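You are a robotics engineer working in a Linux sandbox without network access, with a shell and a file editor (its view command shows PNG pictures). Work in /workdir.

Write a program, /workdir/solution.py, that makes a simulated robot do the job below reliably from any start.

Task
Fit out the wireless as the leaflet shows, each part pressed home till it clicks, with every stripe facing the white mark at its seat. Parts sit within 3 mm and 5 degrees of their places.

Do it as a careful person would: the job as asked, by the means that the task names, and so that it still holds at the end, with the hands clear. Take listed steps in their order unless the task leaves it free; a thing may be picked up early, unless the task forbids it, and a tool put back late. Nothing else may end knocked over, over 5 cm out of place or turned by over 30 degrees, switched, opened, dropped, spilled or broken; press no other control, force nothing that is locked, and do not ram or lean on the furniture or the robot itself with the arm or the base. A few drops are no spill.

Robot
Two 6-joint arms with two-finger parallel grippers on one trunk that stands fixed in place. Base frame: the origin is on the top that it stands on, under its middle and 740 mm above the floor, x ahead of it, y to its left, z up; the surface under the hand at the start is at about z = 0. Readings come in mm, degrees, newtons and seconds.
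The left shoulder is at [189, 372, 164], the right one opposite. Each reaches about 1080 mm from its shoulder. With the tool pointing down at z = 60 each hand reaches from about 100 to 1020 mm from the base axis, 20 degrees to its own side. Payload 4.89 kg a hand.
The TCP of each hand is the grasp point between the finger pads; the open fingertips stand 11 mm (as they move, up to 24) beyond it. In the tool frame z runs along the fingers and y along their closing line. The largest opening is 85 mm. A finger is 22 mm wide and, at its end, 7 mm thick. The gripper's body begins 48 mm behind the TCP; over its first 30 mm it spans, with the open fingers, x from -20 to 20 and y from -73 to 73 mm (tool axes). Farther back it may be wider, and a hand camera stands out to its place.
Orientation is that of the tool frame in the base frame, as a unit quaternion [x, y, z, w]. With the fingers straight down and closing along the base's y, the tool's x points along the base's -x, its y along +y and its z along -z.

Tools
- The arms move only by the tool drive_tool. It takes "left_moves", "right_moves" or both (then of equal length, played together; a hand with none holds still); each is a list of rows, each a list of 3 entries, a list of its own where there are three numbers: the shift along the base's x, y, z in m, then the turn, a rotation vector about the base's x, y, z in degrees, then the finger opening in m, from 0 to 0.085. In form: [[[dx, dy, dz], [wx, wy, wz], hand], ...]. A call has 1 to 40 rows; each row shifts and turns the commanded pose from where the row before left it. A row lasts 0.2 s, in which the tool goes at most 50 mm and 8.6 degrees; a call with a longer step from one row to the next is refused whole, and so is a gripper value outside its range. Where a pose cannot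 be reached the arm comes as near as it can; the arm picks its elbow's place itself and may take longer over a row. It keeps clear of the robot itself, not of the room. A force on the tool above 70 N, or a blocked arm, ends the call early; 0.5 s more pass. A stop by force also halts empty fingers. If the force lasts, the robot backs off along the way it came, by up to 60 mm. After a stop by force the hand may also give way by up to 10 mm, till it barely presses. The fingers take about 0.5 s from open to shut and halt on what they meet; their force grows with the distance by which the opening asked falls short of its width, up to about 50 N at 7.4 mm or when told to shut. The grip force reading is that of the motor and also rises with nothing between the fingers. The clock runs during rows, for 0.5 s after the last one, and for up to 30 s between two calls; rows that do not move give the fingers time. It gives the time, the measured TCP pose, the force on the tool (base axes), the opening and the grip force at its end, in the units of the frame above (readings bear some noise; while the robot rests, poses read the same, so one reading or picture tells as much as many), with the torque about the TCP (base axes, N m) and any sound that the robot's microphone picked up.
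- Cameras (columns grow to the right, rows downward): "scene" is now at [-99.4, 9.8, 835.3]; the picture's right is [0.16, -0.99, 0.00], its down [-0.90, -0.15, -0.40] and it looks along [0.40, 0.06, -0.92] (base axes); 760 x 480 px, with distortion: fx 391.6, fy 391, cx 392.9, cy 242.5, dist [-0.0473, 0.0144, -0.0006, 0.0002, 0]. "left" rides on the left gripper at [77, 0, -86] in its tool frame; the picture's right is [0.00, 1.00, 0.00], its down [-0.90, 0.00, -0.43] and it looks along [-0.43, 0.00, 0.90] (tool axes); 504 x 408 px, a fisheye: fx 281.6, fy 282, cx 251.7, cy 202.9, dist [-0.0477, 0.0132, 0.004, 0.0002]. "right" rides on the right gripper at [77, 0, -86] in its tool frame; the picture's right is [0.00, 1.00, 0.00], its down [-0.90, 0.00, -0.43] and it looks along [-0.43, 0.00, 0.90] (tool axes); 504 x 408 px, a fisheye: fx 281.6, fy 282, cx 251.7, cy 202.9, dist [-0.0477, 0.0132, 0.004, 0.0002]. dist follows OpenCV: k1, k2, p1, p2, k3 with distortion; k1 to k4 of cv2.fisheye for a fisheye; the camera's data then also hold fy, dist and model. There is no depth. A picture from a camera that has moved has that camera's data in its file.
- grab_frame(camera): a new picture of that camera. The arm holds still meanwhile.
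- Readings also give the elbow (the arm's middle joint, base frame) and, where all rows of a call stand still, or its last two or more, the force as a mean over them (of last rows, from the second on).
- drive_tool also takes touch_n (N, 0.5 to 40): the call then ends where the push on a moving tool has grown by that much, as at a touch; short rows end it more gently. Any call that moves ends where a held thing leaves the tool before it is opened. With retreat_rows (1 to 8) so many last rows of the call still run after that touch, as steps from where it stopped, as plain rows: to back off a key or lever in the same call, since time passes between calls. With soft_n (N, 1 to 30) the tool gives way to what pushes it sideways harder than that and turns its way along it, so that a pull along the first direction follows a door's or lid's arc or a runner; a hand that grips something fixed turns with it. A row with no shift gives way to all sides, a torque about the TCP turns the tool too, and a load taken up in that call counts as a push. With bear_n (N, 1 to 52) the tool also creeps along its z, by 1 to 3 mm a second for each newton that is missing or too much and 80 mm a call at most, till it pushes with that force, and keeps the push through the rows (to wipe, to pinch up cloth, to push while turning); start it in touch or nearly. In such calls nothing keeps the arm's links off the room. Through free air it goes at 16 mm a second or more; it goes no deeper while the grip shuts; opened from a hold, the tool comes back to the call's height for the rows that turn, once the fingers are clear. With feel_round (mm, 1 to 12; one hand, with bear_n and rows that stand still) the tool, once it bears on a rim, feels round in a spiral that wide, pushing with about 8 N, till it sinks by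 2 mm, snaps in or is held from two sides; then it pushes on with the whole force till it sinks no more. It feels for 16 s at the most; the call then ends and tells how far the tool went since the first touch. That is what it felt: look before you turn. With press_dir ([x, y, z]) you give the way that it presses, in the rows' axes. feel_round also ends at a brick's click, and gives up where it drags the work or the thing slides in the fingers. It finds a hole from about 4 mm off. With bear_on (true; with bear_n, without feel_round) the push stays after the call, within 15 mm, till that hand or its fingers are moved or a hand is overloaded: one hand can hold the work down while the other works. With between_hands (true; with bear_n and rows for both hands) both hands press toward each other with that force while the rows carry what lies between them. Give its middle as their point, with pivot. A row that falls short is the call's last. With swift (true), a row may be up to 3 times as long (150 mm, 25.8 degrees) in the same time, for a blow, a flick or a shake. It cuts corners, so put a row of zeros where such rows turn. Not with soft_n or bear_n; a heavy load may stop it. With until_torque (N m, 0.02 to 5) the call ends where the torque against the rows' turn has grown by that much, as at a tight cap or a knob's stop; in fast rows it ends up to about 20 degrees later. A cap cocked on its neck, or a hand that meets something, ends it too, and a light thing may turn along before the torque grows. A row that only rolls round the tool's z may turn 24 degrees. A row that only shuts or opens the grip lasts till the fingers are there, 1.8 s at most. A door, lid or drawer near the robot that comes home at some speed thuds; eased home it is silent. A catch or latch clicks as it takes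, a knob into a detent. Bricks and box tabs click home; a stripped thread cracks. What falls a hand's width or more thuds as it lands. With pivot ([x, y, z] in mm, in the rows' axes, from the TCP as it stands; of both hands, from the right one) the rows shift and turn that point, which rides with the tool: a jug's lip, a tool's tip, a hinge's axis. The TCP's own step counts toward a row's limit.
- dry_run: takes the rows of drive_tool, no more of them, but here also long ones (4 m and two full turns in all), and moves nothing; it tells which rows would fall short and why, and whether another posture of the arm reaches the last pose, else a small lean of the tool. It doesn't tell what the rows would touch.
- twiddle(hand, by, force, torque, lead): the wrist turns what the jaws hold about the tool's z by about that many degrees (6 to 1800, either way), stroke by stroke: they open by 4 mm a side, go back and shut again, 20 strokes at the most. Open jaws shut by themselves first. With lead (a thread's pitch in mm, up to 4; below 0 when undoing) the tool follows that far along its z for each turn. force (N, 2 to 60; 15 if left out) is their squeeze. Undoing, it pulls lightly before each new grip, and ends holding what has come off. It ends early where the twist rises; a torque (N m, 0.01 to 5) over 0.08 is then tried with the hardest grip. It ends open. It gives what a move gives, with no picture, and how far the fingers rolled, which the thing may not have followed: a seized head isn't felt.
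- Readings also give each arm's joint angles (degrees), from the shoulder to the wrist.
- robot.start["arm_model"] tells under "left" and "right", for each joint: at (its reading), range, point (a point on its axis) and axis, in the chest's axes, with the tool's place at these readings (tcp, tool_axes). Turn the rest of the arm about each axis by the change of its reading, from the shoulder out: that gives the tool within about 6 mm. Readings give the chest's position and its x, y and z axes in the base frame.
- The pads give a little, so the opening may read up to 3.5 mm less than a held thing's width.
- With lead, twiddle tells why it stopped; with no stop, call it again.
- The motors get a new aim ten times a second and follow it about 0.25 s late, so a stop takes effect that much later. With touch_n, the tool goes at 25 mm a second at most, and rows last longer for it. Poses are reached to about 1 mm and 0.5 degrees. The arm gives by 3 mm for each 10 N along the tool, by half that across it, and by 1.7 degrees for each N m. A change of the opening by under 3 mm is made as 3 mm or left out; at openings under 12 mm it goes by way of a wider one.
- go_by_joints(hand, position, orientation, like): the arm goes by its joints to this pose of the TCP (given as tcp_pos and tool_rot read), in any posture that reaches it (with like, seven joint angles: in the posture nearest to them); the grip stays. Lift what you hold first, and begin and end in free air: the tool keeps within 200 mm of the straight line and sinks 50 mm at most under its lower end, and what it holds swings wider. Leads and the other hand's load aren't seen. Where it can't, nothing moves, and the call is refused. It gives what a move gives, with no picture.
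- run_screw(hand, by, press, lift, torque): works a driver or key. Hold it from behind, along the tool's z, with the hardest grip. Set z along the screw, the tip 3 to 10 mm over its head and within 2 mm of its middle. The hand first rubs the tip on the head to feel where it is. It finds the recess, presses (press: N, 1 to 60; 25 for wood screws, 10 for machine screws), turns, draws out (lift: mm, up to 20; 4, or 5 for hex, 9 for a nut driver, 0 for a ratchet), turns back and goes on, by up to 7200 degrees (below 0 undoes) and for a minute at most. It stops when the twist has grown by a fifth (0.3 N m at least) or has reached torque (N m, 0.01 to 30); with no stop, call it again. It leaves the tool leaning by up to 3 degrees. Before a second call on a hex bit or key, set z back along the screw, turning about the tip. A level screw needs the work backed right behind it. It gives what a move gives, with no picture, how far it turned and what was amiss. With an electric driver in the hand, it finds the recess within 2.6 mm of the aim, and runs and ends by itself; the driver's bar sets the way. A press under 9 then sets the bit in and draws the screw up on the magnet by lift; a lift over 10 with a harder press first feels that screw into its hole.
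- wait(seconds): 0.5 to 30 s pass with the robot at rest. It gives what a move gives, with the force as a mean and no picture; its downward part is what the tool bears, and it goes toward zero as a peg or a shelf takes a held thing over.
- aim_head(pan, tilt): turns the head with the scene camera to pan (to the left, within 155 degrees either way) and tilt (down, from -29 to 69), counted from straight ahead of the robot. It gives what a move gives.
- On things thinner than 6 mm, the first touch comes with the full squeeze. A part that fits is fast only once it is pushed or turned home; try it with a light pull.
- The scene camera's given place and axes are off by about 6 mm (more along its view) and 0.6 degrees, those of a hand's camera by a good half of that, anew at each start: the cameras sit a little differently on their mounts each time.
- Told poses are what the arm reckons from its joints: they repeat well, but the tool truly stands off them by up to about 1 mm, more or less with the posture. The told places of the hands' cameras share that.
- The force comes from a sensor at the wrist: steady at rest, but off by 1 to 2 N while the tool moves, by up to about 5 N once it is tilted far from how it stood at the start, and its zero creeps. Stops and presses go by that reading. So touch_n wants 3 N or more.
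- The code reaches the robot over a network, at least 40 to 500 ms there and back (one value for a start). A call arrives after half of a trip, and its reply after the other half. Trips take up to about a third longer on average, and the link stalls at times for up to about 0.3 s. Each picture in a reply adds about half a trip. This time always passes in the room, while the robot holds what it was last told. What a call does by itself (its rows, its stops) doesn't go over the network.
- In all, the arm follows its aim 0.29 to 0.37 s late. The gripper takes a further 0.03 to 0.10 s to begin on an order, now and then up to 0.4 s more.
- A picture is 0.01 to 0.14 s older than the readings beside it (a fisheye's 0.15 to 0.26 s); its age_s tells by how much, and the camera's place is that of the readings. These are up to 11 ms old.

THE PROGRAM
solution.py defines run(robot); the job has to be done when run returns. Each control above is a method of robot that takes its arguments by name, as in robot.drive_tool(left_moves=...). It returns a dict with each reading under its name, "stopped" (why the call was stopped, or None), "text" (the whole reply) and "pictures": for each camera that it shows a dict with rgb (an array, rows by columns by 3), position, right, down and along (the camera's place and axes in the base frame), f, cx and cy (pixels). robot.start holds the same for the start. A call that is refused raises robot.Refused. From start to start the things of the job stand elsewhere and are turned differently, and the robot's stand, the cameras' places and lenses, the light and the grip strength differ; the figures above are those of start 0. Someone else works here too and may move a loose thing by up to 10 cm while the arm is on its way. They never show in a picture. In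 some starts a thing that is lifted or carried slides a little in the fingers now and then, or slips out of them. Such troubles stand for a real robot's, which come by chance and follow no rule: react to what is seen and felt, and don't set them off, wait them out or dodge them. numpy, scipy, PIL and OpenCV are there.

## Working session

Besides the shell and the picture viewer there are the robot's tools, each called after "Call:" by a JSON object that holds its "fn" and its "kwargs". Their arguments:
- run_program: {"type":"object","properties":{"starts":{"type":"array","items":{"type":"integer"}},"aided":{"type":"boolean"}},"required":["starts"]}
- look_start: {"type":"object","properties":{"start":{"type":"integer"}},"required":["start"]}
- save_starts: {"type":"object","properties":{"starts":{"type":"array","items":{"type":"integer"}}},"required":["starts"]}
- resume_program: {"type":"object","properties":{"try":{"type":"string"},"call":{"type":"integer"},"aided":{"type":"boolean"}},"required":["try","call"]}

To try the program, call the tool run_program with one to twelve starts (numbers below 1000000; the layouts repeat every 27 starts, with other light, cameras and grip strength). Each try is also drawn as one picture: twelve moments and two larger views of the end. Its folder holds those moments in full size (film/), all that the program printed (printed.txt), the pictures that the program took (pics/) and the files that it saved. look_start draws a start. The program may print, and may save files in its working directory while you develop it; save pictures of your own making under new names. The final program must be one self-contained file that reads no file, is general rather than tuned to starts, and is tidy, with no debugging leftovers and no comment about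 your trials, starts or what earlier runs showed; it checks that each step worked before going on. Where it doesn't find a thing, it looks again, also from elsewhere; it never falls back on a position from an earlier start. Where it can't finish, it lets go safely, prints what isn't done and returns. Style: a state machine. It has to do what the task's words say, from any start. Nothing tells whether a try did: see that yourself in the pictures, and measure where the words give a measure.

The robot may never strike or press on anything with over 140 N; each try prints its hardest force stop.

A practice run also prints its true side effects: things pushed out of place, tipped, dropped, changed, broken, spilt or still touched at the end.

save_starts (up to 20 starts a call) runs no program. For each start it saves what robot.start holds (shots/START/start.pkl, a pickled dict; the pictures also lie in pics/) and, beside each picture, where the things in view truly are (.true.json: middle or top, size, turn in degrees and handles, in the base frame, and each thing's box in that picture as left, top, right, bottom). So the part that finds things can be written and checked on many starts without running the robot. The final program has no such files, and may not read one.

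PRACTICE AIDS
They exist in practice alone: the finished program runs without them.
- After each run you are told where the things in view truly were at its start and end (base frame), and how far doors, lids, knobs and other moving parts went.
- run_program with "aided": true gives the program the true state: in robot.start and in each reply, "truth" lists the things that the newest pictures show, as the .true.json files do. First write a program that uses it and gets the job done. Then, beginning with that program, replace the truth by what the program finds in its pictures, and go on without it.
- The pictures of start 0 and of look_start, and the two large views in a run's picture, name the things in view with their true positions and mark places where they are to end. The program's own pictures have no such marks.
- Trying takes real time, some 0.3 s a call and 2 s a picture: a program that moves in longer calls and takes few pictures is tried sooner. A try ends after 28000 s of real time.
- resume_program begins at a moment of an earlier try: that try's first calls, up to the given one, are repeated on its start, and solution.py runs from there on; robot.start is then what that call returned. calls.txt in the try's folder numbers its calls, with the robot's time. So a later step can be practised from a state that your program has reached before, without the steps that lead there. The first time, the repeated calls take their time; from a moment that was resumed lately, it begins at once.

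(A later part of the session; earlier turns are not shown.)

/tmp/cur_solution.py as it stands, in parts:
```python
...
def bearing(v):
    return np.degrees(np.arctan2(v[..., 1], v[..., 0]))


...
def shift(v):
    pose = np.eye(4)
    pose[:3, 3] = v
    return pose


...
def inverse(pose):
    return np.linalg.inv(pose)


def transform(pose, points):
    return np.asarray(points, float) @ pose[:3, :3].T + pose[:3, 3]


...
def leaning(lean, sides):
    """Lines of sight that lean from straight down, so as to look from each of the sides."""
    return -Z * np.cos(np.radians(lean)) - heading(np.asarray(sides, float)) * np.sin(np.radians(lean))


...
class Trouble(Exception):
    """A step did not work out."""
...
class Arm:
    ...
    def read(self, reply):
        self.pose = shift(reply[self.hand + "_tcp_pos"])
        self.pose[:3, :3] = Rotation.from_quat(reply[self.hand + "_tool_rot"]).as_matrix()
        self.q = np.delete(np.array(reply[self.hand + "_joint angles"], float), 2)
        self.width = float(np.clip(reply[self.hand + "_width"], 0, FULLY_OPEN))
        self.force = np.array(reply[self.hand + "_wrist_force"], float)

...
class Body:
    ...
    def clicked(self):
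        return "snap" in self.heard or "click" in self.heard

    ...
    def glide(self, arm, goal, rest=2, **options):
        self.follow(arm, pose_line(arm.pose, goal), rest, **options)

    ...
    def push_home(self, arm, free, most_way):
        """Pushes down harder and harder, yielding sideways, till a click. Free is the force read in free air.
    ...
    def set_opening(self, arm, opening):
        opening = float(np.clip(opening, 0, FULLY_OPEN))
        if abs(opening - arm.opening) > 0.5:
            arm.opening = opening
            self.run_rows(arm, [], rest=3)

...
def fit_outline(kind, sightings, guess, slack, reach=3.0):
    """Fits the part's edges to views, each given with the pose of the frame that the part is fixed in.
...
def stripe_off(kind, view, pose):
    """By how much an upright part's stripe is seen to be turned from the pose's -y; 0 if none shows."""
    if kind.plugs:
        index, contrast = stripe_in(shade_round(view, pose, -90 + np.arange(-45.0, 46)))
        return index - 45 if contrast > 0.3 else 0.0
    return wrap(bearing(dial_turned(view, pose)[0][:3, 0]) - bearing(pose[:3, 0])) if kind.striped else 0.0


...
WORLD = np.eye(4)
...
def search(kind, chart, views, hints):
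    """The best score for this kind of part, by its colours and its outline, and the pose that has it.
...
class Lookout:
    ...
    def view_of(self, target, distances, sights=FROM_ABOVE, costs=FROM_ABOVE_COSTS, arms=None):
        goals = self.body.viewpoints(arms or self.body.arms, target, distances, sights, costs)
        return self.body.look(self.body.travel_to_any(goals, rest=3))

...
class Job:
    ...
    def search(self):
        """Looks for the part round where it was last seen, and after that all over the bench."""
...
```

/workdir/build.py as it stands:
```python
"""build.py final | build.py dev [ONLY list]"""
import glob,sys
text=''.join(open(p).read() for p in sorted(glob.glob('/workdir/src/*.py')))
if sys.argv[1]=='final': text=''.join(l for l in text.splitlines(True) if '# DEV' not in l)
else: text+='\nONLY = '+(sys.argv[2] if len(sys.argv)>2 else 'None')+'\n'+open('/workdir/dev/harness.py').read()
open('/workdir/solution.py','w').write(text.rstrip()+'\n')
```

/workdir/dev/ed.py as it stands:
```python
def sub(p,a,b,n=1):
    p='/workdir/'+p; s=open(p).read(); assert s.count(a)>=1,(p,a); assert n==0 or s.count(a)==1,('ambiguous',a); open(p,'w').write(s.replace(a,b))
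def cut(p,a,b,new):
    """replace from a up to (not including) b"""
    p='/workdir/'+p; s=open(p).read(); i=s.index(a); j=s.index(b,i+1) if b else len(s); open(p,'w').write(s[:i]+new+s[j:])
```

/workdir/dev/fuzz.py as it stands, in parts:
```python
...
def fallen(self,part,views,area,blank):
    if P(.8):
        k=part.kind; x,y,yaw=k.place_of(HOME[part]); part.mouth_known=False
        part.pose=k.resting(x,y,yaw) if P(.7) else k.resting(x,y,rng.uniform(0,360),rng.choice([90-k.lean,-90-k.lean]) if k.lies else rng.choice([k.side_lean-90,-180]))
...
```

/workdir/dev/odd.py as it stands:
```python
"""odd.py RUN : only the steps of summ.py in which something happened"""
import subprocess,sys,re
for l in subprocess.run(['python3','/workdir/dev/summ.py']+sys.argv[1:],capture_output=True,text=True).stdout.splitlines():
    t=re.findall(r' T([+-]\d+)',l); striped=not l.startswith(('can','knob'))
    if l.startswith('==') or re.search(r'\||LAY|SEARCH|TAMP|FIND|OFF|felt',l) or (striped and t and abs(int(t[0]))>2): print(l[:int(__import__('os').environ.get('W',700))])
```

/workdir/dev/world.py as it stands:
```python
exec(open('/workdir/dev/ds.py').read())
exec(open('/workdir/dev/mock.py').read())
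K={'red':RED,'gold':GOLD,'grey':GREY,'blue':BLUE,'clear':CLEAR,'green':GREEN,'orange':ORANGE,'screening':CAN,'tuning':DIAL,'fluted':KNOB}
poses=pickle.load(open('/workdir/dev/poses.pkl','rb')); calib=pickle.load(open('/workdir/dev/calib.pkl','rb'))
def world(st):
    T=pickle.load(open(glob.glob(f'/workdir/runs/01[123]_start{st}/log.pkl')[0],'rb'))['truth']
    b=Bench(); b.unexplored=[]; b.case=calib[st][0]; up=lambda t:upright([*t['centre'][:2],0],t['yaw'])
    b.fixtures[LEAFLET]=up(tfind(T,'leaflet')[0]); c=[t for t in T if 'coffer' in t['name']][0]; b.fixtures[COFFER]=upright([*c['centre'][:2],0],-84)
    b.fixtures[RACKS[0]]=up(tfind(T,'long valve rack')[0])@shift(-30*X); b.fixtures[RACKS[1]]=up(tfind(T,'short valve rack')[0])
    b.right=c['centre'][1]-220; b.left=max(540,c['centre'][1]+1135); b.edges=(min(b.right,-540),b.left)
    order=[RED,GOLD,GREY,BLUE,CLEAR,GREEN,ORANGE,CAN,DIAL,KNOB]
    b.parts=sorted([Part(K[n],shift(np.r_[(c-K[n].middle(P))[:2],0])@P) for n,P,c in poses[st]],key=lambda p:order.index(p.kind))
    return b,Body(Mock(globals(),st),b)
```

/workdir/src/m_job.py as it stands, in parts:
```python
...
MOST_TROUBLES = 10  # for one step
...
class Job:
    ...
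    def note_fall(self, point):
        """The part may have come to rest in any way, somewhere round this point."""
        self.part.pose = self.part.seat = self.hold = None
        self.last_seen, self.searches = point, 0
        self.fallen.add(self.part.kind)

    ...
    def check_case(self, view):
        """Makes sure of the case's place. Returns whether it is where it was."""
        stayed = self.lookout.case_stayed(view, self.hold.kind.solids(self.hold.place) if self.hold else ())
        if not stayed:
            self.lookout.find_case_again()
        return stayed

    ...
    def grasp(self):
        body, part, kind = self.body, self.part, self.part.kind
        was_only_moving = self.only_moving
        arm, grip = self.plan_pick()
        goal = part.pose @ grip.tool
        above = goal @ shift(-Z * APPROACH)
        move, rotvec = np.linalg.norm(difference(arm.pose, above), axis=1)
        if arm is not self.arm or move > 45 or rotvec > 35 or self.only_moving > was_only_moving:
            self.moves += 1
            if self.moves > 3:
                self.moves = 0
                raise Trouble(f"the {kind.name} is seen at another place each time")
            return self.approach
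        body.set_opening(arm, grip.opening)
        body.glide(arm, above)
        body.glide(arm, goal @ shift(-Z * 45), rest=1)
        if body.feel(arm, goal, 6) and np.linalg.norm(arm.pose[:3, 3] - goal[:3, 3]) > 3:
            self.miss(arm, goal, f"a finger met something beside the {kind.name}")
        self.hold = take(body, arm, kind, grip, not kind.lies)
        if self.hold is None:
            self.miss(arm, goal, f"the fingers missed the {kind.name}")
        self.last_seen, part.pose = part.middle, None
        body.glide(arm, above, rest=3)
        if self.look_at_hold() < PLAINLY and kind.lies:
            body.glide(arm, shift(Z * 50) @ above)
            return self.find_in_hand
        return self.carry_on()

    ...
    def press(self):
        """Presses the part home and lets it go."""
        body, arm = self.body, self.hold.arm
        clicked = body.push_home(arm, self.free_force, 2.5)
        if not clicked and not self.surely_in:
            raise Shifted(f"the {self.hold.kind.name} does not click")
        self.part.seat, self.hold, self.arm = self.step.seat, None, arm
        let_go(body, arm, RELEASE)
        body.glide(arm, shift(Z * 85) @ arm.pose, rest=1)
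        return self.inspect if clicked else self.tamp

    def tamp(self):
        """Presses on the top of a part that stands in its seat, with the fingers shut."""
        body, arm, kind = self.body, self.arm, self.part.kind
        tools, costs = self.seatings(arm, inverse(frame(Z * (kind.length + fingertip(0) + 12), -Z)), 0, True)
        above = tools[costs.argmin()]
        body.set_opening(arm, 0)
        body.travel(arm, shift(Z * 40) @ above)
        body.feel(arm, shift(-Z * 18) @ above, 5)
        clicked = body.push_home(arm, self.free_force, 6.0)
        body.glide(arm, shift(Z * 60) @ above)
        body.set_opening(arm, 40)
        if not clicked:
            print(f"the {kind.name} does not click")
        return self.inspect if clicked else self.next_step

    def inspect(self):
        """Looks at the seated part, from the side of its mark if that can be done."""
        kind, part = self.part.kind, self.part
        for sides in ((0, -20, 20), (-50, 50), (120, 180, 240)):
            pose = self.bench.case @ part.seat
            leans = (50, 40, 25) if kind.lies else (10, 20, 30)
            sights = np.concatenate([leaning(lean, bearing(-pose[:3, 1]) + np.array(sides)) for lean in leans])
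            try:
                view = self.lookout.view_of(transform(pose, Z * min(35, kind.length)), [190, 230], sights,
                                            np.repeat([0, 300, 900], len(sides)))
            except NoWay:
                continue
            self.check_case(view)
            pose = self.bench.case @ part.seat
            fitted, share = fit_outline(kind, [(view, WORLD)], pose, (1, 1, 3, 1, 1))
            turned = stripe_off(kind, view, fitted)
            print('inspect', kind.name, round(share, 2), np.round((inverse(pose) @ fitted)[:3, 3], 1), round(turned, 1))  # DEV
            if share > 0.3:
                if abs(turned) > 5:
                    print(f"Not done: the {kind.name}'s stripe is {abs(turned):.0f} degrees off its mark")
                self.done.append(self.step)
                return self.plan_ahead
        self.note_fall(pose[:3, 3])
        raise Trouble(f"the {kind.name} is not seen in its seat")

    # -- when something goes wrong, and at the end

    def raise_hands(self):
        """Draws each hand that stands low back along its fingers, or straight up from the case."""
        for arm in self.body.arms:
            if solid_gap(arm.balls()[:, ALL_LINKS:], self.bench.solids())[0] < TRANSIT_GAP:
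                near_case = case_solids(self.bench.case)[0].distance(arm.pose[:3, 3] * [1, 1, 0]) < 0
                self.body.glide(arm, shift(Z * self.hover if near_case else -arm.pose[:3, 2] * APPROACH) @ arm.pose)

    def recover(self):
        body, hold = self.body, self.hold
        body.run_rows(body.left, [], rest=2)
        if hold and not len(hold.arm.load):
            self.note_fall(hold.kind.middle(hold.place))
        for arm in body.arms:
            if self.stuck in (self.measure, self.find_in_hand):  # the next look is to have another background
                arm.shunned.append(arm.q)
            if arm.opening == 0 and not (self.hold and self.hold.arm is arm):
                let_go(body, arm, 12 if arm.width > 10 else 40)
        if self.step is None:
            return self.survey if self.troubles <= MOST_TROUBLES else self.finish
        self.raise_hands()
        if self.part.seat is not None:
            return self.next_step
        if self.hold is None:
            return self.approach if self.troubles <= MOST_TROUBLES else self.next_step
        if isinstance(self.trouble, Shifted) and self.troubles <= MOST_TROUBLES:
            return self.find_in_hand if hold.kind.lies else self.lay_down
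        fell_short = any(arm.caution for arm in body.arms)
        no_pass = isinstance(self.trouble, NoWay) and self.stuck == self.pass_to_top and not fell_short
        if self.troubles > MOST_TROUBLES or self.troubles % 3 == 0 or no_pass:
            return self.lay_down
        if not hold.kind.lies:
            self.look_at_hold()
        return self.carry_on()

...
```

```bash
cd /workdir && grep -l "does not click\|not seen in its seat\|^inspect: \|^tamp: \|^press: " runs/0[23]*/trace.txt; python3 - <<'E'
import glob,re,numpy as np,collections
S=collections.defaultdict(list)
for f in sorted(glob.glob('/workdir/runs/02[6-9]*/trace.txt')+glob.glob('/workdir/runs/03*/trace.txt')):
    L=open(f).read().splitlines()
    for a,b in zip(L,L[1:]):
        m=re.match(r'inspect (.*?) ([\d.]+) \[.*\] (\S+)',a)
        if m:
            t=re.search(r'TRUTH \[(.*)\] yaw (\S+)',b)
            if t: S[m[1]].append((float(m[2]),float(m[3]),float(t[2]),np.abs(np.array(t[1].split(),float)).max()))
            else: print(f[-22:],a)
for k,v in S.items():
    v=np.array(v); print(k,len(v),'share min',np.sort(v[:,0])[:3],'|seen|',np.sort(abs(v[:,1]))[-3:],'|true yaw|',np.sort(abs(v[:,2]))[-4:],'pos',np.sort(v[:,3])[-3:])
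E
```

```text
red valve 47 share min [0.79 0.86 0.86] |seen| [1.4 1.4 1.6] |true yaw| [1. 1. 1. 2.] pos [1.2 1.5 1.5]
gold valve 47 share min [0.78 0.81 0.87] |seen| [1.4 1.5 1.8] |true yaw| [1. 1. 1. 2.] pos [1.  1.  1.1]
grey valve 47 share min [0.78 0.84 0.84] |seen| [1.2 1.4 1.9] |true yaw| [1. 1. 1. 1.] pos [0.8 0.9 1.1]
blue valve 47 share min [0.73 0.77 0.78] |seen| [1.8 2.  3.5] |true yaw| [1. 2. 2. 2.] pos [1.2 1.2 1.3]
clear valve 46 share min [0.3  0.54 0.57] |seen| [1.8 2.  2.9] |true yaw| [1. 1. 1. 2.] pos [1.1 1.1 1.2]
green coil 47 share min [0.56 0.58 0.59] |seen| [1.9 2.6 2.8] |true yaw| [1. 1. 2. 2.] pos [1.1 1.1 1.2]
orange coil 48 share min [0.51 0.53 0.53] |seen| [1.4 1.4 1.7] |true yaw| [1. 1. 1. 1.] pos [1.2 1.4 1.6]
can 94 share min [0.45 0.5  0.54] |seen| [0. 0. 0.] |true yaw| [178. 179. 179. 180.] pos [1.5 1.5 1.6]
dial 46 share min [0.85 0.85 0.88] |seen| [1.5 1.6 1.7] |true yaw| [2. 2. 2. 2.] pos [0.9 0.9 1. ]
knob 94 share min [0.92 0.94 0.94] |seen| [0. 0. 0.] |true yaw| [177. 177. 178. 180.] pos [1.1 1.1 1.2]
```

```bash
cd /workdir && python3 - <<'E'
exec(open('/workdir/dev/ed.py').read())
J='src/m_job.py'
sub(J,'''        clicked = body.push_home(arm, self.free_force, 2.5)
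        if not clicked and not self.surely_in:
''','''        if not body.push_home(arm, self.free_force, 2.5) and not self.surely_in:
''')
sub(J,'''        return self.inspect if clicked else self.tamp
''','''        return self.inspect if body.clicked() else self.tamp
''')
cut(J,'''        clicked = body.push_home(arm, self.free_force, 6.0)''','''    # -- when something goes wrong''','''        body.push_home(arm, self.free_force, 6.0)
        body.glide(arm, shift(Z * 60) @ above)
        body.set_opening(arm, 40)
        return self.inspect

    def inspect(self):
        """Checks the click, the seat and the stripe. A part that has neither clicked nor shows there has fallen."""
        name, turned = self.part.kind.name, self.look_at_seat()
        if not self.body.clicked():
            if turned is None:
                self.note_fall(transform(self.bench.case, self.step.foot))
                raise Trouble(f"the {name} is not in its seat")
            print(f"Not done: the {name} has not clicked at {self.step.place}")
        if turned is not None and abs(turned) > 5:
            print(f"Not done: the {name}'s stripe is {abs(turned):.0f} degrees off its mark")
        self.done.append(self.step)
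        return self.plan_ahead

    def look_at_seat(self):
        """Looks at the seated part, if possible from the side of its mark.

        Returns by how much its stripe is off the mark, or None if no view shows the part there.
        """
        kind, part = self.part.kind, self.part
        for sides in ((0, -20, 20), (-50, 50), (120, 180, 240)):
            pose = self.bench.case @ part.seat
            leans = (50, 40, 25) if kind.lies else (10, 20, 30)
            sights = np.concatenate([leaning(lean, bearing(-pose[:3, 1]) + np.array(sides)) for lean in leans])
            try:
                view = self.lookout.view_of(transform(pose, Z * min(35, kind.length)), [190, 230], sights,
                                            np.repeat([0, 300, 900], len(sides)))
            except NoWay:
                continue
            self.check_case(view)
            pose = self.bench.case @ part.seat
            fitted, share = fit_outline(kind, [(view, WORLD)], pose, (1, 1, 3, 1, 1))
            print('inspect', kind.name, round(share, 2), np.round((inverse(pose) @ fitted)[:3, 3], 1), round(stripe_off(kind, view, fitted), 1))  # DEV
            if share > 0.3:
                return stripe_off(kind, view, fitted)
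        return None

''')
sub(J,'''        if self.part.seat is not None:
            return self.next_step
        if self.hold is None:
            return self.approach if self.troubles <= MOST_TROUBLES else self.next_step
''','''        if self.hold is None:
            if self.troubles > MOST_TROUBLES:
                return self.next_step
            return self.approach if self.part.seat is None else self.inspect if body.clicked() else self.tamp
''')
E
sed -n '/def recover/,/def finish/p' src/m_job.py; grep -n "heard" src/*.py | grep -v DEV
```

```text
    def recover(self):
        body, hold = self.body, self.hold
        body.run_rows(body.left, [], rest=2)
        if hold and not len(hold.arm.load):
            self.note_fall(hold.kind.middle(hold.place))
        for arm in body.arms:
            if self.stuck in (self.measure, self.find_in_hand):  # the next look is to have another background
                arm.shunned.append(arm.q)
            if arm.opening == 0 and not (self.hold and self.hold.arm is arm):
                let_go(body, arm, 12 if arm.width > 10 else 40)
        if self.step is None:
            return self.survey if self.troubles <= MOST_TROUBLES else self.finish
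        self.raise_hands()
        if self.hold is None:
            if self.troubles > MOST_TROUBLES:
                return self.next_step
            return self.approach if self.part.seat is None else self.inspect if body.clicked() else self.tamp
        if isinstance(self.trouble, Shifted) and self.troubles <= MOST_TROUBLES:
            return self.find_in_hand if hold.kind.lies else self.lay_down
        fell_short = any(arm.caution for arm in body.arms)
        no_pass = isinstance(self.trouble, NoWay) and self.stuck == self.pass_to_top and not fell_short
        if self.troubles > MOST_TROUBLES or self.troubles % 3 == 0 or no_pass:
            return self.lay_down
        if not hold.kind.lies:
            self.look_at_hold()
        return self.carry_on()

    def finish(self):
src/a_base.py:7:is heard to click. All lengths are in mm, all angles in degrees.
src/e_motion.py:154:        self.stopped, self.heard = None, ""
src/e_motion.py:165:            self.heard += str(reply.get("heard") or "")
src/e_motion.py:178:        return "snap" in self.heard or "click" in self.heard
src/m_job.py:366:        body.heard, self.free_force, self.surely_in = "", arm.force, False
```

```bash
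cd /workdir && python3 - <<'E'
exec(open('/workdir/dev/ed.py').read())
sub('src/m_job.py','''        if self.hold is None:
            if self.troubles > MOST_TROUBLES:
                return self.next_step
            return self.approach if self.part.seat is None else self.inspect if body.clicked() else self.tamp
''','''        if self.hold is None and self.troubles > MOST_TROUBLES:
            return self.next_step
        if self.part.seat is not None:
            return self.inspect if body.clicked() else self.tamp
        if self.hold is None:
            return self.approach
''')
E
(timeout 550 python3 dev/fuzz.py "range(2,27,4)" 3 > /tmp/t/f1.txt 2>&1 &) ; timeout 550 python3 dev/fuzz.py "range(3,27,4)" 4 > /tmp/t/f2.txt 2>&1; sleep 25; cat /tmp/t/f1.txt /tmp/t/f2.txt | cut -c1-300; python3 build.py dev
```

```text
2 cpu51 states200 []
6 cpu42 states179 []
10 cpu59 states244 []
14 cpu49 states204 []
18 cpu57 states242 []
22 cpu62 states248 []
26 cpu44 states219 []
{'plan_ahead': 91, 'next_step': 91, 'approach': 122, 'recover': 111, 'search': 11, 'grasp': 107, 'pass_to_top': 101, 'measure': 120, 'come_over_seat': 125, 'lower': 116, 'feel_round': 22, 'lay_down': 16, 'pass_back': 14, 'align': 92, 'centre_key': 58, 'press': 84, 'inspect': 84, 'find_in_hand': 46, 
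3 cpu50 states260 []
7 cpu54 states281 []
11 cpu70 states253 []
15 cpu61 states229 []
19 cpu65 states218 []
23 cpu54 states245 []
{'plan_ahead': 78, 'next_step': 82, 'approach': 124, 'grasp': 102, 'pass_to_top': 102, 'measure': 110, 'come_over_seat': 126, 'lower': 108, 'feel_round': 35, 'align': 80, 'centre_key': 50, 'press': 72, 'inspect': 73, 'recover': 115, 'search': 18, 'find_in_hand': 46, 'lay_down': 17, 'pass_back': 15, 
```

Call:
{"fn": "run_program", "kwargs": {"starts": [105,106,107,108,109,110,111,112], "aided": true}}

```text
start 105: the program ran to its end; ended at 1378 s after 634 calls; force stops 0; side effects: none; picture: runs/032_start105/film.png
truly, at the start (base frame, mm): wireless case middle [212.0, -59.0, 33.0], turned -89.0 degrees; red valve middle [262.0, 345.0, 15.0], turned 149.0 degrees; gold valve middle [204.0, 201.0, 19.0], turned 160.0 degrees; grey valve middle [235.0, 275.0, 18.0], turned 107.0 degrees; clear valve middle [280.0, -513.0, 19.0], turned -46.0 degrees; blue valve middle [376.0, -535.0, 17.0], turned 11.0 degrees; green coil middle [463.0, -19.0, 15.0], turned -63.0 degrees; screening can middle [482.0, 331.0, 22.0], turned -68.0 degrees; orange coil middle [442.0, -205.0, 15.0], turned -87.0 degrees; screening can middle [399.0, -302.0, 22.0], turned -13.0 degrees; fluted knob middle [487.0, 184.0, 9.0], turned -91.0 degrees; fluted knob middle [359.0, -172.0, 9.0], turned 72.0 degrees; tuning dial middle [433.0, -126.0, 11.0], turned -95.0 degrees; wireless leaflet middle [625.0, -65.0, 133.0], turned -90.0 degrees; coffer lid middle [645.0, -525.0, 59.0], turned to -0.0 degrees (shut 0.0, open 100.0); short valve rack middle [266.0, -365.0, 11.0], turned -90.0 degrees
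truly, at the end (base frame, mm): wireless case middle [212.0, -59.0, 33.0], turned -88.0 degrees; red valve middle [261.0, 63.0, 97.0], turned -89.0 degrees; gold valve middle [262.0, 3.0, 101.0], turned -88.0 degrees; grey valve middle [264.0, -57.0, 104.0], turned -88.0 degrees; clear valve middle [265.0, -117.0, 107.0], turned -88.0 degrees; blue valve middle [267.0, -177.0, 102.0], turned -88.0 degrees; screening can middle [169.0, 60.0, 88.0], turned -78.0 degrees; screening can middle [175.0, -180.0, 88.0], turned 91.0 degrees; fluted knob middle [168.0, -120.0, 63.0], turned -74.0 degrees; fluted knob middle [165.0, 0.0, 63.0], turned 96.0 degrees; tuning dial middle [172.0, -60.0, 65.0], turned -90.0 degrees; short valve rack middle [266.0, -365.0, 11.0], turned -90.0 degrees
truly, parts that move: coffer lid turns from 0 (shut) to 100 (open) degrees: -0 at the start, -0 to -0 on the way, -0 at the end
end 1378.2 cpu 72 MB 242

start 106: the program ran to its end; ended at 1330 s after 600 calls; force stops 0; side effects: none; picture: runs/032_start106/film.png
truly, at the start (base frame, mm): wireless case middle [331.0, 65.0, 33.0], turned -90.0 degrees; red valve middle [310.0, 461.0, 15.0], turned -149.0 degrees; gold valve middle [187.0, 49.0, 15.0], turned -21.0 degrees; grey valve middle [243.0, 401.0, 18.0], turned -48.0 degrees; clear valve middle [464.0, -178.0, 19.0], turned 171.0 degrees; blue valve middle [404.0, -396.0, 17.0], turned -123.0 degrees; green coil middle [149.0, 190.0, 15.0], turned -30.0 degrees; screening can middle [353.0, 374.0, 22.0], turned 148.0 degrees; orange coil middle [479.0, 11.0, 15.0], turned -161.0 degrees; fluted knob middle [362.0, 497.0, 9.0], turned -5.0 degrees; fluted knob middle [566.0, -179.0, 9.0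], turned 152.0 degrees; tuning dial middle [365.0, -218.0, 11.0], turned -54.0 degrees; wireless leaflet middle [625.0, 85.0, 133.0], turned -90.0 degrees; coffer lid middle [645.0, -375.0, 59.0], turned to -0.0 degrees (shut 0.0, open 100.0); spares coffer middle [646.0, -375.0, 28.0], turned -84.0 degrees; short valve rack middle [266.0, -215.0, 11.0], turned -90.0 degrees
truly, at the end (base frame, mm): wireless case middle [331.0, 65.0, 33.0], turned -90.0 degrees; red valve middle [382.0, 185.0, 97.0], turned -89.0 degrees; gold valve middle [383.0, 125.0, 101.0], turned -88.0 degrees; grey valve middle [383.0, 65.0, 104.0], turned -90.0 degrees; clear valve middle [384.0, 5.0, 107.0], turned -89.0 degrees; blue valve middle [384.0, -55.0, 102.0], turned -89.0 degrees; screening can middle [290.0, 184.0, 88.0], turned -159.0 degrees; screening can middle [292.0, -56.0, 88.0], turned -89.0 degrees; fluted knob middle [286.0, 124.0, 63.0], turned -74.0 degrees; fluted knob middle [287.0, 4.0, 63.0], turned 174.0 degrees; tuning dial middle [291.0, 64.0, 65.0], turned -90.0 degrees; short valve rack middle [266.0, -215.0, 11.0], turned -90.0 degrees; wireless leaflet middle [625.0, 85.0, 133.0], turned -90.0 degrees
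truly, parts that move: coffer lid turns from 0 (shut) to 100 (open) degrees: -0 at the start, -0 to -0 on the way, -0 at the end
end 1329.9 cpu 62 MB 250

start 107: the program ran to its end; ended at 1502 s after 679 calls; force stops 0; side effects: none; picture: runs/032_start107/film.png
truly, at the start (base frame, mm): wireless case middle [344.0, -156.0, 33.0], turned -93.0 degrees; red valve middle [171.0, -110.0, 15.0], turned 3.0 degrees; gold valve middle [364.0, 84.0, 15.0], turned 176.0 degrees; grey valve middle [86.0, 204.0, 18.0], turned 58.0 degrees; clear valve middle [353.0, -379.0, 19.0], turned 62.0 degrees; blue valve middle [213.0, -348.0, 17.0], turned 132.0 degrees; green coil middle [346.0, 222.0, 15.0], turned 148.0 degrees; screening can middle [461.0, 217.0, 22.0], turned -110.0 degrees; orange coil middle [453.0, -471.0, 15.0], turned -36.0 degrees; screening can middle [227.0, -645.0, 22.0], turned 168.0 degrees; fluted knob middle [450.0, 93.0, 9.0], turned 169.0 degrees; fluted knob middle [175.0, -254.0, 9.0], turned -72.0 degrees; tuning dial middle [434.0, -566.0, 11.0], turned 119.0 degrees; wireless leaflet middle [602.0, -113.0, 133.0], turned -95.0 degrees; short valve rack middle [259.0, -453.0, 11.0], turned -93.0 degrees; coffer lid middle [646.0, -625.0, 59.0], turned to -0.0 degrees (shut 0.0, open 100.0)
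truly, at the end (base frame, mm): wireless case middle [343.0, -156.0, 33.0], turned -92.0 degrees; red valve middle [400.0, -38.0, 97.0], turned -93.0 degrees; gold valve middle [398.0, -98.0, 101.0], turned -93.0 degrees; grey valve middle [395.0, -158.0, 104.0], turned -94.0 degrees; clear valve middle [392.0, -218.0, 107.0], turned -93.0 degrees; blue valve middle [390.0, -278.0, 102.0], turned -92.0 degrees; screening can middle [308.0, -34.0, 88.0], turned -3.0 degrees; screening can middle [298.0, -274.0, 88.0], turned 87.0 degrees; fluted knob middle [295.0, -214.0, 63.0], turned 135.0 degrees; fluted knob middle [301.0, -94.0, 63.0], turned -108.0 degrees; tuning dial middle [303.0, -154.0, 65.0], turned -91.0 degrees; wireless leaflet middle [602.0, -113.0, 133.0], turned -95.0 degrees; short valve rack middle [259.0, -453.0, 11.0], turned -93.0 degrees
truly, parts that move: coffer lid turns from 0 (shut) to 100 (open) degrees: -0 at the start, -0 to -0 on the way, -0 at the end
end 1501.8 cpu 66 MB 238

start 108: the program ran to its end; ended at 1228 s after 616 calls; force stops 0; side effects: none; picture: runs/032_start108/film.png
truly, at the start (base frame, mm): wireless case middle [336.0, 135.0, 33.0], turned -90.0 degrees; red valve middle [195.0, 508.0, 15.0], turned 22.0 degrees; gold valve middle [320.0, 346.0, 15.0], turned 13.0 degrees; grey valve middle [267.0, 610.0, 21.0], turned 56.0 degrees; clear valve middle [426.0, -360.0, 19.0], turned 66.0 degrees; blue valve middle [149.0, 164.0, 17.0], turned -154.0 degrees; green coil middle [401.0, 453.0, 15.0], turned 109.0 degrees; screening can middle [171.0, 269.0, 22.0], turned 114.0 degrees; orange coil middle [391.0, -251.0, 15.0], turned -88.0 degrees; screening can middle [417.0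, -163.0, 22.0], turned 108.0 degrees; fluted knob middle [157.0, 353.0, 9.0], turned -176.0 degrees; fluted knob middle [139.0, -44.0, 9.0], turned 81.0 degrees; tuning dial middle [118.0, -276.0, 11.0], turned 154.0 degrees; wireless leaflet middle [606.0, 204.0, 133.0], turned -97.0 degrees; stall preserve middle [491.0, 1026.0, 53.0], turned -91.0 degrees; short valve rack middle [266.0, -165.0, 11.0], turned -90.0 degrees
truly, at the end (base frame, mm): wireless case middle [336.0, 135.0, 33.0], turned -90.0 degrees; red valve middle [388.0, 255.0, 97.0], turned -90.0 degrees; gold valve middle [388.0, 195.0, 101.0], turned -90.0 degrees; grey valve middle [388.0, 135.0, 104.0], turned -89.0 degrees; clear valve middle [387.0, 75.0, 107.0], turned -90.0 degrees; blue valve middle [387.0, 15.0, 102.0], turned -90.0 degrees; screening can middle [296.0, 255.0, 88.0], turned -130.0 degrees; screening can middle [295.0, 15.0, 88.0], turned 110.0 degrees; fluted knob middle [291.0, 195.0, 63.0], turned 165.0 degrees; fluted knob middle [290.0, 75.0, 63.0], turned 66.0 degrees; tuning dial middle [296.0, 135.0, 65.0], turned -91.0 degrees
truly, parts that move: coffer lid turns from 0 (shut) to 100 (open) degrees: -0 at the start, -0 to -0 on the way, -0 at the end
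end 1228.4 cpu 67 MB 235

start 109: the program ran to its end; ended at 1280 s after 610 calls; force stops 0; side effects: none; picture: runs/032_start109/film.png
truly, at the start (base frame, mm): wireless case middle [297.0, -67.0, 33.0], turned -28.0 degrees; red valve middle [152.0, 253.0, 15.0], turned -33.0 degrees; gold valve middle [253.0, 173.0, 15.0], turned -10.0 degrees; grey valve middle [425.0, 308.0, 18.0], turned 108.0 degrees; clear valve middle [292.0, -509.0, 19.0], turned -67.0 degrees; blue valve middle [324.0, -448.0, 17.0], turned 23.0 degrees; green coil middle [469.0, 252.0, 16.0], turned 26.0 degrees; screening can middle [330.0, 196.0, 22.0], turned 152.0 degrees; orange coil middle [390.0, -350.0, 15.0], turned 48.0 degrees; screening can middle [399.0, -280.0, 22.0], turned 152.0 degrees; fluted knob middle [286.0, 371.0, 9.0], turned -68.0 degrees; fluted knob middle [443.0, -474.0, 9.0], turned -3.0 degrees; tuning dial middle [532.0, -309.0, 11.0], turned -52.0 degrees; coffer lid middle [645.0, -525.0, 59.0], turned to -0.0 degrees (shut 0.0, open 100.0); wireless leaflet middle [622.0, -36.0, 133.0], turned -88.0 degrees; spares coffer middle [646.0, -525.0, 28.0], turned -84.0 degrees
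truly, at the end (base frame, mm): wireless case middle [297.0, -67.0, 33.0], turned -28.0 degrees; red valve middle [215.0, 35.0, 97.0], turned -28.0 degrees; gold valve middle [268.0, 7.0, 101.0], turned -27.0 degrees; grey valve middle [321.0, -21.0, 104.0], turned -28.0 degrees; clear valve middle [374.0, -49.0, 107.0], turned -28.0 degrees; blue valve middle [427.0, -78.0, 102.0], turned -28.0 degrees; screening can middle [172.0, -46.0, 88.0], turned -18.0 degrees; screening can middle [384.0, -159.0, 88.0], turned 122.0 degrees; fluted knob middle [329.0, -135.0, 63.0], turned -108.0 degrees; fluted knob middle [223.0, -79.0, 63.0], turned 91.0 degrees; tuning dial middle [278.0, -103.0, 65.0], turned -28.0 degrees; wireless leaflet middle [622.0, -36.0, 133.0], turned -88.0 degrees
truly, parts that move: coffer lid turns from 0 (shut) to 100 (open) degrees: -0 at the start, -0 to -0 on the way, -0 at the end
end 1279.8 cpu 71 MB 230

start 110: the program ran to its end; ended at 1211 s after 605 calls; force stops 0; side effects: none; picture: runs/032_start110/film.png
truly, at the start (base frame, mm): wireless case middle [361.0, 107.0, 33.0], turned -93.0 degrees; red valve middle [204.0, 486.0, 15.0], turned -123.0 degrees; gold valve middle [182.0, 300.0, 15.0], turned -38.0 degrees; grey valve middle [246.0, 637.0, 18.0], turned 129.0 degrees; clear valve middle [192.0, -124.0, 19.0], turned -13.0 degrees; blue valve middle [179.0, -34.0, 17.0], turned -98.0 degrees; green coil middle [408.0, 362.0, 15.0], turned -44.0 degrees; screening can middle [468.0, 540.0, 22.0], turned 44.0 degrees; orange coil middle [391.0, -149.0, 15.0], turned 2.0 degrees; screening can middle [268.0, -343.0, 22.0], turned 158.0 degrees; fluted knob middle [372.0, 451.0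, 9.0], turned -107.0 degrees; fluted knob middle [479.0, -185.0, 9.0], turned 137.0 degrees; tuning dial middle [158.0, -256.0, 11.0], turned 16.0 degrees; wireless leaflet middle [590.0, 98.0, 133.0], turned -92.0 degrees; long valve rack middle [275.0, 501.0, 11.0], turned -90.0 degrees; stall preserve middle [491.0, 1026.0, 53.0], turned -91.0 degrees
truly, at the end (base frame, mm): wireless case middle [360.0, 107.0, 33.0], turned -93.0 degrees; red valve middle [419.0, 224.0, 97.0], turned -95.0 degrees; gold valve middle [416.0, 164.0, 101.0], turned -94.0 degrees; grey valve middle [412.0, 105.0, 104.0], turned -93.0 degrees; clear valve middle [409.0, 45.0, 107.0], turned -93.0 degrees; blue valve middle [406.0, -15.0, 102.0], turned -92.0 degrees; screening can middle [327.0, 229.0, 88.0], turned -3.0 degrees; screening can middle [314.0, -10.0, 88.0], turned 173.0 degrees; fluted knob middle [319.0, 170.0, 63.0], turned -146.0 degrees; fluted knob middle [312.0, 50.0, 63.0], turned 150.0 degrees; tuning dial middle [321.0, 110.0, 65.0], turned -93.0 degrees; wireless leaflet middle [590.0, 98.0, 133.0], turned -92.0 degrees; short valve rack middle [266.0, -165.0, 11.0], turned -90.0 degrees
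truly, parts that move: coffer lid turns from 0 (shut) to 100 (open) degrees: -0 at the start, -0 to -0 on the way, -0 at the end
end 1211.3 cpu 63 MB 239

start 111: the program ran to its end; ended at 1203 s after 603 calls; force stops 0; side effects: none; picture: runs/032_start111/film.png
truly, at the start (base frame, mm): wireless case middle [352.0, -151.0, 33.0], turned -92.0 degrees; red valve middle [365.0, 79.0, 15.0], turned -130.0 degrees; gold valve middle [383.0, 245.0, 15.0], turned 73.0 degrees; grey valve middle [169.0, -7.0, 18.0], turned 125.0 degrees; clear valve middle [322.0, -546.0, 19.0], turned -4.0 degrees; blue valve middle [499.0, -221.0, 17.0], turned 22.0 degrees; green coil middle [166.0, 87.0, 15.0], turned -173.0 degrees; screening can middle [149.0, 240.0, 22.0], turned -102.0 degrees; orange coil middle [137.0, -277.0, 15.0], turned -20.0 degrees; screening can middle [187.0, -629.0, 22.0], turned -105.0 degrees; fluted knob middle [101.0, 55.0, 9.0], turned -12.0 degrees; fluted knob middle [398.0, -351.0, 9.0], turned 82.0 degrees; tuning dial middle [365.0, -448.0, 11.0], turned 122.0 degrees; wireless leaflet middle [625.0, -165.0, 133.0], turned -90.0 degrees; short valve rack middle [266.0, -465.0, 11.0], turned -90.0 degrees; coffer lid middle [646.0, -625.0, 59.0], turned to -0.0 degrees (shut 0.0, open 100.0)
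truly, at the end (base frame, mm): wireless case middle [351.0, -151.0, 33.0], turned -92.0 degrees; red valve middle [407.0, -32.0, 97.0], turned -92.0 degrees; gold valve middle [405.0, -92.0, 101.0], turned -92.0 degrees; grey valve middle [403.0, -152.0, 104.0], turned -90.0 degrees; clear valve middle [402.0, -212.0, 107.0], turned -93.0 degrees; blue valve middle [400.0, -272.0, 102.0], turned -92.0 degrees; screening can middle [315.0, -30.0, 88.0], turned -72.0 degrees; screening can middle [308.0, -269.0, 88.0], turned 124.0 degrees; fluted knob middle [308.0, -89.0, 63.0], turned -40.0 degrees; fluted knob middle [305.0, -209.0, 63.0], turned 108.0 degrees; tuning dial middle [311.0, -149.0, 65.0], turned -93.0 degrees; wireless leaflet middle [625.0, -165.0, 133.0], turned -90.0 degrees
truly, parts that move: coffer lid turns from 0 (shut) to 100 (open) degrees: -0 at the start, -0 to -0 on the way, -0 at the end
end 1203.4 cpu 63 MB 237

start 112: the program ran to its end; ended at 1197 s after 619 calls; force stops 0; side effects: none; picture: runs/032_start112/film.png
truly, at the start (base frame, mm): wireless case middle [308.0, 97.0, 33.0], turned 9.0 degrees; red valve middle [271.0, 273.0, 15.0], turned 46.0 degrees; gold valve middle [491.0, 320.0, 15.0], turned 134.0 degrees; grey valve middle [193.0, 604.0, 18.0], turned 141.0 degrees; clear valve middle [335.0, -294.0, 19.0], turned -97.0 degrees; blue valve middle [96.0, -171.0, 17.0], turned -158.0 degrees; green coil middle [334.0, 447.0, 15.0], turned -29.0 degrees; screening can middle [413.0, 334.0, 22.0], turned 143.0 degrees; orange coil middle [428.0, -350.0, 15.0], turned -14.0 degrees; screening can middle [407.0, -73.0, 22.0], turned 4.0 degrees; fluted knob middle [462.0,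 420.0, 9.0], turned 31.0 degrees; fluted knob middle [417.0, -133.0, 9.0], turned -143.0 degrees; tuning dial middle [429.0, -214.0, 11.0], turned 68.0 degrees; wireless leaflet middle [626.0, 116.0, 133.0], turned -91.0 degrees; long valve rack middle [232.0, 472.0, 11.0], turned -98.0 degrees; coffer lid middle [645.0, -325.0, 59.0], turned to -0.0 degrees (shut 0.0, open 100.0)
truly, at the end (base frame, mm): wireless case middle [308.0, 98.0, 33.0], turned 9.0 degrees; red valve middle [181.0, 131.0, 97.0], turned 9.0 degrees; gold valve middle [241.0, 140.0, 101.0], turned 10.0 degrees; grey valve middle [300.0, 149.0, 104.0], turned 7.0 degrees; clear valve middle [359.0, 158.0, 107.0], turned 9.0 degrees; blue valve middle [418.0, 167.0, 102.0], turned 9.0 degrees; screening can middle [432.0, 76.0, 88.0], turned 9.0 degrees; screening can middle [195.0, 40.0, 88.0], turned 159.0 degrees; fluted knob middle [374.0, 62.0, 63.0], turned -25.0 degrees; fluted knob middle [255.0, 44.0, 63.0], turned -143.0 degrees; tuning dial middle [314.0, 58.0, 65.0], turned 7.0 degrees; wireless leaflet middle [626.0, 116.0, 133.0], turned -91.0 degrees
truly, parts that move: coffer lid turns from 0 (shut) to 100 (open) degrees: -0 at the start, -0 to -0 on the way, -0 at the end
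end 1196.7 cpu 63 MB 245
```

```bash
cd /workdir && python3 dev/odd.py 032 | cut -c1-420
```

```text
== 032_start105
red va #18 |#20 pass_to_top: the hands can't meet| LAY_DOWN s h14.4 h2.8 K-0.1 F23.6 i-0.4 T+0
orange #86 s h16.6 h16.6 felt 4.8 [ 3.5 -0.7] K2.9 F27.7 i3.9 T+3
can    #97 LAY_DOWN h34.6 h34.6 felt 14.1 [0.3 1.4] |#111 feel_round: the can does not go in| h2.5 F19.8 i0.0 T+9
== 032_start106
can    #96 LAY_DOWN h0.7 F19.5 i0.0 T-69
== 032_start107
gold v #28 r0.24 FIND_IN_HAND |#30 found 0.8 75| |#33 pass_to_top: the hands can't meet| LAY_DOWN s h16.3 h15.8 felt 4.4 [-2.4 2.6] K-0.6 F28.3 i-0.4 T+0
clear  #66 s PASS_BACK r0.53 |#74 pass_back: the clear valve is not plainly seen in the hand| FIND_IN_HAND |#76 found 0.86 1| s PASS_BACK s h2.3 K-1.5 F24.3 i-0.2 T+0
can    #117 LAY_DOWN h0.4 i0.0 T+90
dial   #144 r0.43 h11.4 h11.3 felt 1.6 [1.2 0.6] sk 2.8 [0.2 0. 3.4] a-0.9 F35.8 i1.6 T+1
== 032_start108
dial   #119 SEARCH |#120 approach: the dial is not where it was| SEARCH h2.8 sk 3.3 [ 0. -0.2 3.1] a0.5 F33.1 i-0.3 T-1
== 032_start109
gold v #28 LAY_DOWN s h11.7 h1.7 K1.3 F24.9 i-0.1 T+1
green  #74 s h14.8 h14.8 felt 2.3 [-0.1 -0.9] K1.5 F28.1 i0.5 T+1
knob   #129 h9.8 h8.8 felt 0.1 [ 0.3 -2.2] F20.8 i0.0 T+119
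knob   #134 h10.0 h9.0 felt 0.2 [ 1.8 -0.8] F37.5 i0.0 T-80
== 032_start110
can    #106 |#109 STOP stopped in row 5 (left hand): the held thing left the tool; the commanded pose is now the measured one 935.5| |#109 grasp: a part slipped out of the left hand| SEARCH |#109 fallen [ 241. -377.   22.] -> [ 240. -376.   23.] 0.61 0| h1.9 F19.5 i0.0 T-94
== 032_start111
blue v #50 s h12.8 h12.8 felt 0.7 [ 0.5 -2.2] K-1.2 F18.9 i-0.4 T+0
can    #102 h12.7 h12.7 felt -1.6 [-2.5 -2.1] F25.5 i0.0 T+20
== 032_start112
can    #116 |#125 lower: the case is not where it was| h1.3 F18. i0.0/0.58 T+0
```

```bash
cd /workdir && sed -n '/next_step orange/,/next_step can/p' runs/032_start105/trace.txt | cut -c1-200; sed -n '/#97\] next_step/,/TRUTH/p' runs/032_start105/trace.txt | cut -c1-160; sed -n '/next_step dial/,/grasp/p' runs/032_start108/trace.txt | cut -c1-200; sed -n '/#116\] next_step/,/TRUTH/p' runs/032_start112/trace.txt | cut -c1-160; cat dev/show.py
```

```text
[855s cpu47 #86] next_step orange coil
[855s cpu47 #86] approach 
[866s cpu48 #87] grasp 
  refit 0.78
[875s cpu49 #88] pass_to_top 
  refit 0.72
[897s cpu50 #90] measure 
  sight 0.8
  sight 0.79
  sight 0.84
  sight 0.81
stripes [[17.2, 0.16], [137.45, 0.56], [26.98, 0.01]] expected 60.0 seen 63.6 0.95
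[914s cpu51 #94] come_over_seat 
[924s cpu52 #95] lower 
touch at 16.6 [0.4 0.3 1. ] 
touch at 16.6 [0.4 0.2 1. ] 
[934s cpu52 #96] feel_round 
   TEXT stopped in row 3 (right hand): it sank and bears again, or is held from two sides; the commanded pose is now the measured one ["right joints allow a turn about the tool's z of: [330.0, -10.0]"
felt 4.8 [ 3.5 -0.7] 
[941s cpu52 #96] align 
[942s cpu52 #96] centre_key 
   TEXT None ["right joints allow a turn about the tool's z of: [320.0, -20.0]"]
   TEXT stopped in row 12 (right hand): the torque grew by the amount asked; the commanded pose is now the measured one ["right joints allow a turn about the tool's z of: [320.0, -30.0]", 'stopped in 
key -12.8 [-0.4 -0.4  0.4]
keymid 2.9
[950s cpu52 #96] press 
  push -1.5 [-3.4  1.4  8.6] 
  push -1.9 [-4.3 -1.3 17.4] 
  push -3.0 [-12.3  -3.   27.7] snap
[959s cpu52 #96] inspect 
inspect orange coil 0.68 [0.8 0.3 0.2] 3.9
   TRUTH [-0.4 -1.2  0. ] yaw 3.0 tilt 0
[967s cpu52 #97] plan_ahead 
[967s cpu52 #97] next_step can
[967s cpu52 #97] next_step can
[967s cpu52 #97] approach 
[995s cpu54 #100] grasp 
  refit 0.82
[1004s cpu55 #101] lay_down 
[1013s cpu55 #101] approach 
[1020s cpu56 #103] grasp 
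  refit 0.84
[1030s cpu56 #104] pass_to_top 
  refit 0.75
[1058s cpu57 #106] measure 
  sight 0.99
  sight 0.95
  sight 1.0
[1073s cpu58 #109] come_over_seat 
[1079s cpu59 #110] lower 
touch at 34.6 [ 0.4 -0.4  1.7] 
touch at 34.6 [ 0.3 -0.3  1.9] 
[1090s cpu59 #111] feel_round 
   TEXT stopped in row 3 (right hand): it sank and bears again, or is held from two sides; the commanded pose is now the measured one ["right joints allow a tur
felt 14.1 [0.3 1.4] 
feel_round: the can does not go in
[1095s cpu59 #111] recover 
[1098s cpu59 #111] measure 
  sight 0.82
  sight 0.86
  sight 0.93
[1112s cpu60 #114] come_over_seat 
[1115s cpu61 #115] lower 
touch at 2.5 [ 0.4 -0.4  2. ] 
[1126s cpu61 #116] align 
[1126s cpu61 #116] press 
  push -0.1 [-0.2 -2.1 10.9] 
  push -1.2 [-1.9 -5.  19.8] snap
[1134s cpu61 #116] inspect 
inspect can 0.76 [-0.4 -0.1  0.5] 0.0
   TRUTH [-0.4  1.2  0.5] yaw 9.0 tilt 0
[1018s cpu52 #119] next_step dial
[1018s cpu52 #119] approach 
[1018s cpu52 #119] search 
[1022s cpu53 #120] approach 
approach: the dial is not where it was
[1035s cpu55 #122] recover 
[1036s cpu55 #122] approach 
[1036s cpu55 #122] search 
[1080s cpu62 #135] approach 
[1095s cpu63 #136] grasp 
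[950s cpu50 #116] next_step can
[950s cpu50 #116] approach 
[964s cpu51 #118] grasp 
  refit 0.73
[974s cpu52 #119] pass_to_top 
  refit 0.62
[997s cpu53 #121] measure 
  sight 0.89
  sight 0.91
  sight 0.94
[1008s cpu54 #124] come_over_seat 
[1014s cpu54 #125] lower 
lower: the case is not where it was
[1019s cpu54 #126] recover 
[1022s cpu54 #126] measure 
  sight 0.74
  sight 0.78
  sight 0.72
[1043s cpu57 #129] come_over_seat 
[1049s cpu57 #130] lower 
touch at 1.3 [-0.9  0.3  0.5] 
[1059s cpu58 #131] align 
[1059s cpu58 #131] press 
  push -0.2 [-2.4  0.9 10.4] 
  push -1.3 [-4.4  0.3 18. ] snap
[1066s cpu58 #131] inspect 
inspect can 0.58 [0.2 0.5 0.3] 0.0
   TRUTH [-0.8 -0.1  0.5] yaw 0.0 tilt 0
"""show.py RUN i j k ... : the looks with the believed hold / part drawn"""
_a=__import__('sys').argv[1:]
exec(open('/workdir/dev/rl.py').read())
L,pics=rlog(_a[0]); ims=[]; half=int(__import__('os').environ.get('HALF',0))
for i in map(int,_a[1:]):
    e=L[i]; v=rview(L,pics,i); k=KN.get(e['step']); W=None
    if e['hold']: W=e['tools'][e['hold'][0]]@e['hold'][2]
    elif e['part'] is not None: W=e['part']
    im=cv2.resize(v.rgb,None,fx=2,fy=2,interpolation=cv2.INTER_CUBIC)
    if W is not None:
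        try: im=draw(v,k,W,2,im=im)
        except Exception as x: print(x)
        t=truth_of(e,k,k.middle(W))
        print(i,e['state'],e['hand'],'believed',np.round(k.middle(W)),np.round(W[:3,2],2),'true',t and (t['centre'],t['yaw'],t['tilt']))
    if half and W is not None: im=crop(im,v,k.middle(W),half,2)
    else: im=cv2.resize(im,None,fx=.5,fy=.5,interpolation=cv2.INTER_AREA)
    ims.append(label(im[::-1,::-1],f"{i} {e['state']} {e['hand']}"))
save(tile(ims,min(3,len(ims))))
```

```bash
cd /workdir && python3 - <<'E'
import glob,re,numpy as np,collections
R=[]
for f in sorted(glob.glob('/workdir/runs/02[6-9]*/trace.txt')+glob.glob('/workdir/runs/03*/trace.txt')):
    keys=[];K=None
    for l in open(f):
        if '] centre_key' in l: keys=[];K=None
        if l.startswith('key '): keys.append(float(l.split()[1]))
        if l.startswith('keymid'): K=float(l.split()[1])
        m=re.match(r'inspect (.*?) ([\d.]+) \[.*\] (\S+)',l)
        if m: seen=float(m[3]); name=m[1]
        t=re.search(r'TRUTH \[(.*)\] yaw (\S+)',l)
        if t and K is not None: R.append((len(keys),K,float(t[2]),seen,keys[0]-keys[1] if len(keys)==2 else 0,f[14:-10],name)); K=None
for n in (0,1,2):
    A=np.array([r[1:5] for r in R if r[0]==n])
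    if not len(A): continue
    K,T,S,W=A.T; E=(T+S)/2
    print(n,len(A),'K sd',K.std().round(2),'T',T.mean().round(2),T.std().round(2),'seen',S.mean().round(2),S.std().round(2),'slope T~K (|K|<4)',np.polyfit(K[abs(K)<4],T[abs(K)<4],1).round(2) if n else '', 'W',W.mean().round(1),W.std().round(1))
for r in R:
    if abs(r[1])>2.4 or abs(r[2])>=2: print(r)
E
```

```text
1 44 K sd 1.19 T 0.11 1.15 seen 0.06 1.31 slope T~K (|K|<4) [0.74 0.22] W 0.0 0.0
2 336 K sd 0.99 T 0.09 0.65 seen -0.09 0.77 slope T~K (|K|<4) [0.37 0.11] W 30.6 1.5
(2, 3.2, 1.0, 1.4, 30.9, '026_start62', 'orange coil')
(1, 0.2, 2.0, 3.5, 0, '026_start64', 'blue valve')
(2, -2.8, 1.0, -0.8, 31.9, '026_start66', 'green coil')
(2, 4.7, -1.0, -0.6, 28.4, '027_start69', 'grey valve')
(2, -6.7, -1.0, -1.4, 30.0, '029_start82', 'red valve')
(1, -3.6, -2.0, -2.8, 0, '029_start82', 'green coil')
(2, -0.8, -2.0, -0.3, 29.9, '029_start86', 'blue valve')
(1, 2.6, 2.0, 2.9, 0, '030_start90', 'clear valve')
(2, -1.7, -2.0, -0.7, 29.5, '030_start96', 'blue valve')
(1, 2.2, 2.0, 1.8, 0, '030_start97', 'gold valve')
(2, -4.1, 0.0, -0.7, 29.900000000000002, '030_start97', 'blue valve')
(2, 3.8, 1.0, 1.2, 30.9, '031_start104', 'green coil')
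(2, -1.7, -2.0, -1.9, 29.6, '031_start98', 'green coil')
(1, 0.9, 2.0, 1.3, 0, '031_start99', 'red valve')
(1, 2.9, 3.0, 3.9, 0, '032_start105', 'orange coil')
(1, 0.7, 2.0, 1.0, 0, '032_start106', 'gold valve')
(1, -1.2, -2.0, -1.3, 0, '032_start110', 'red valve')
(1, 0.3, 2.0, 0.8, 0, '032_start111', 'grey valve')
```

```bash
cd /workdir && python3 dev/show.py 032_start108 119 120 121 135 | cut -c1-200
```

```text
120 approach left believed [456. 137.  11.] [0. 0. 1.] true ([118.0, -276.0, 11.0], 154.0, 0)
121 approach left believed [456. 137.  11.] [0. 0. 1.] true ([118.0, -276.0, 11.0], 154.0, 0)
135 approach left believed [ 119. -276.   11.] [-0. -0.  1.] true ([118.0, -276.0, 11.0], 154.0, 0)
```

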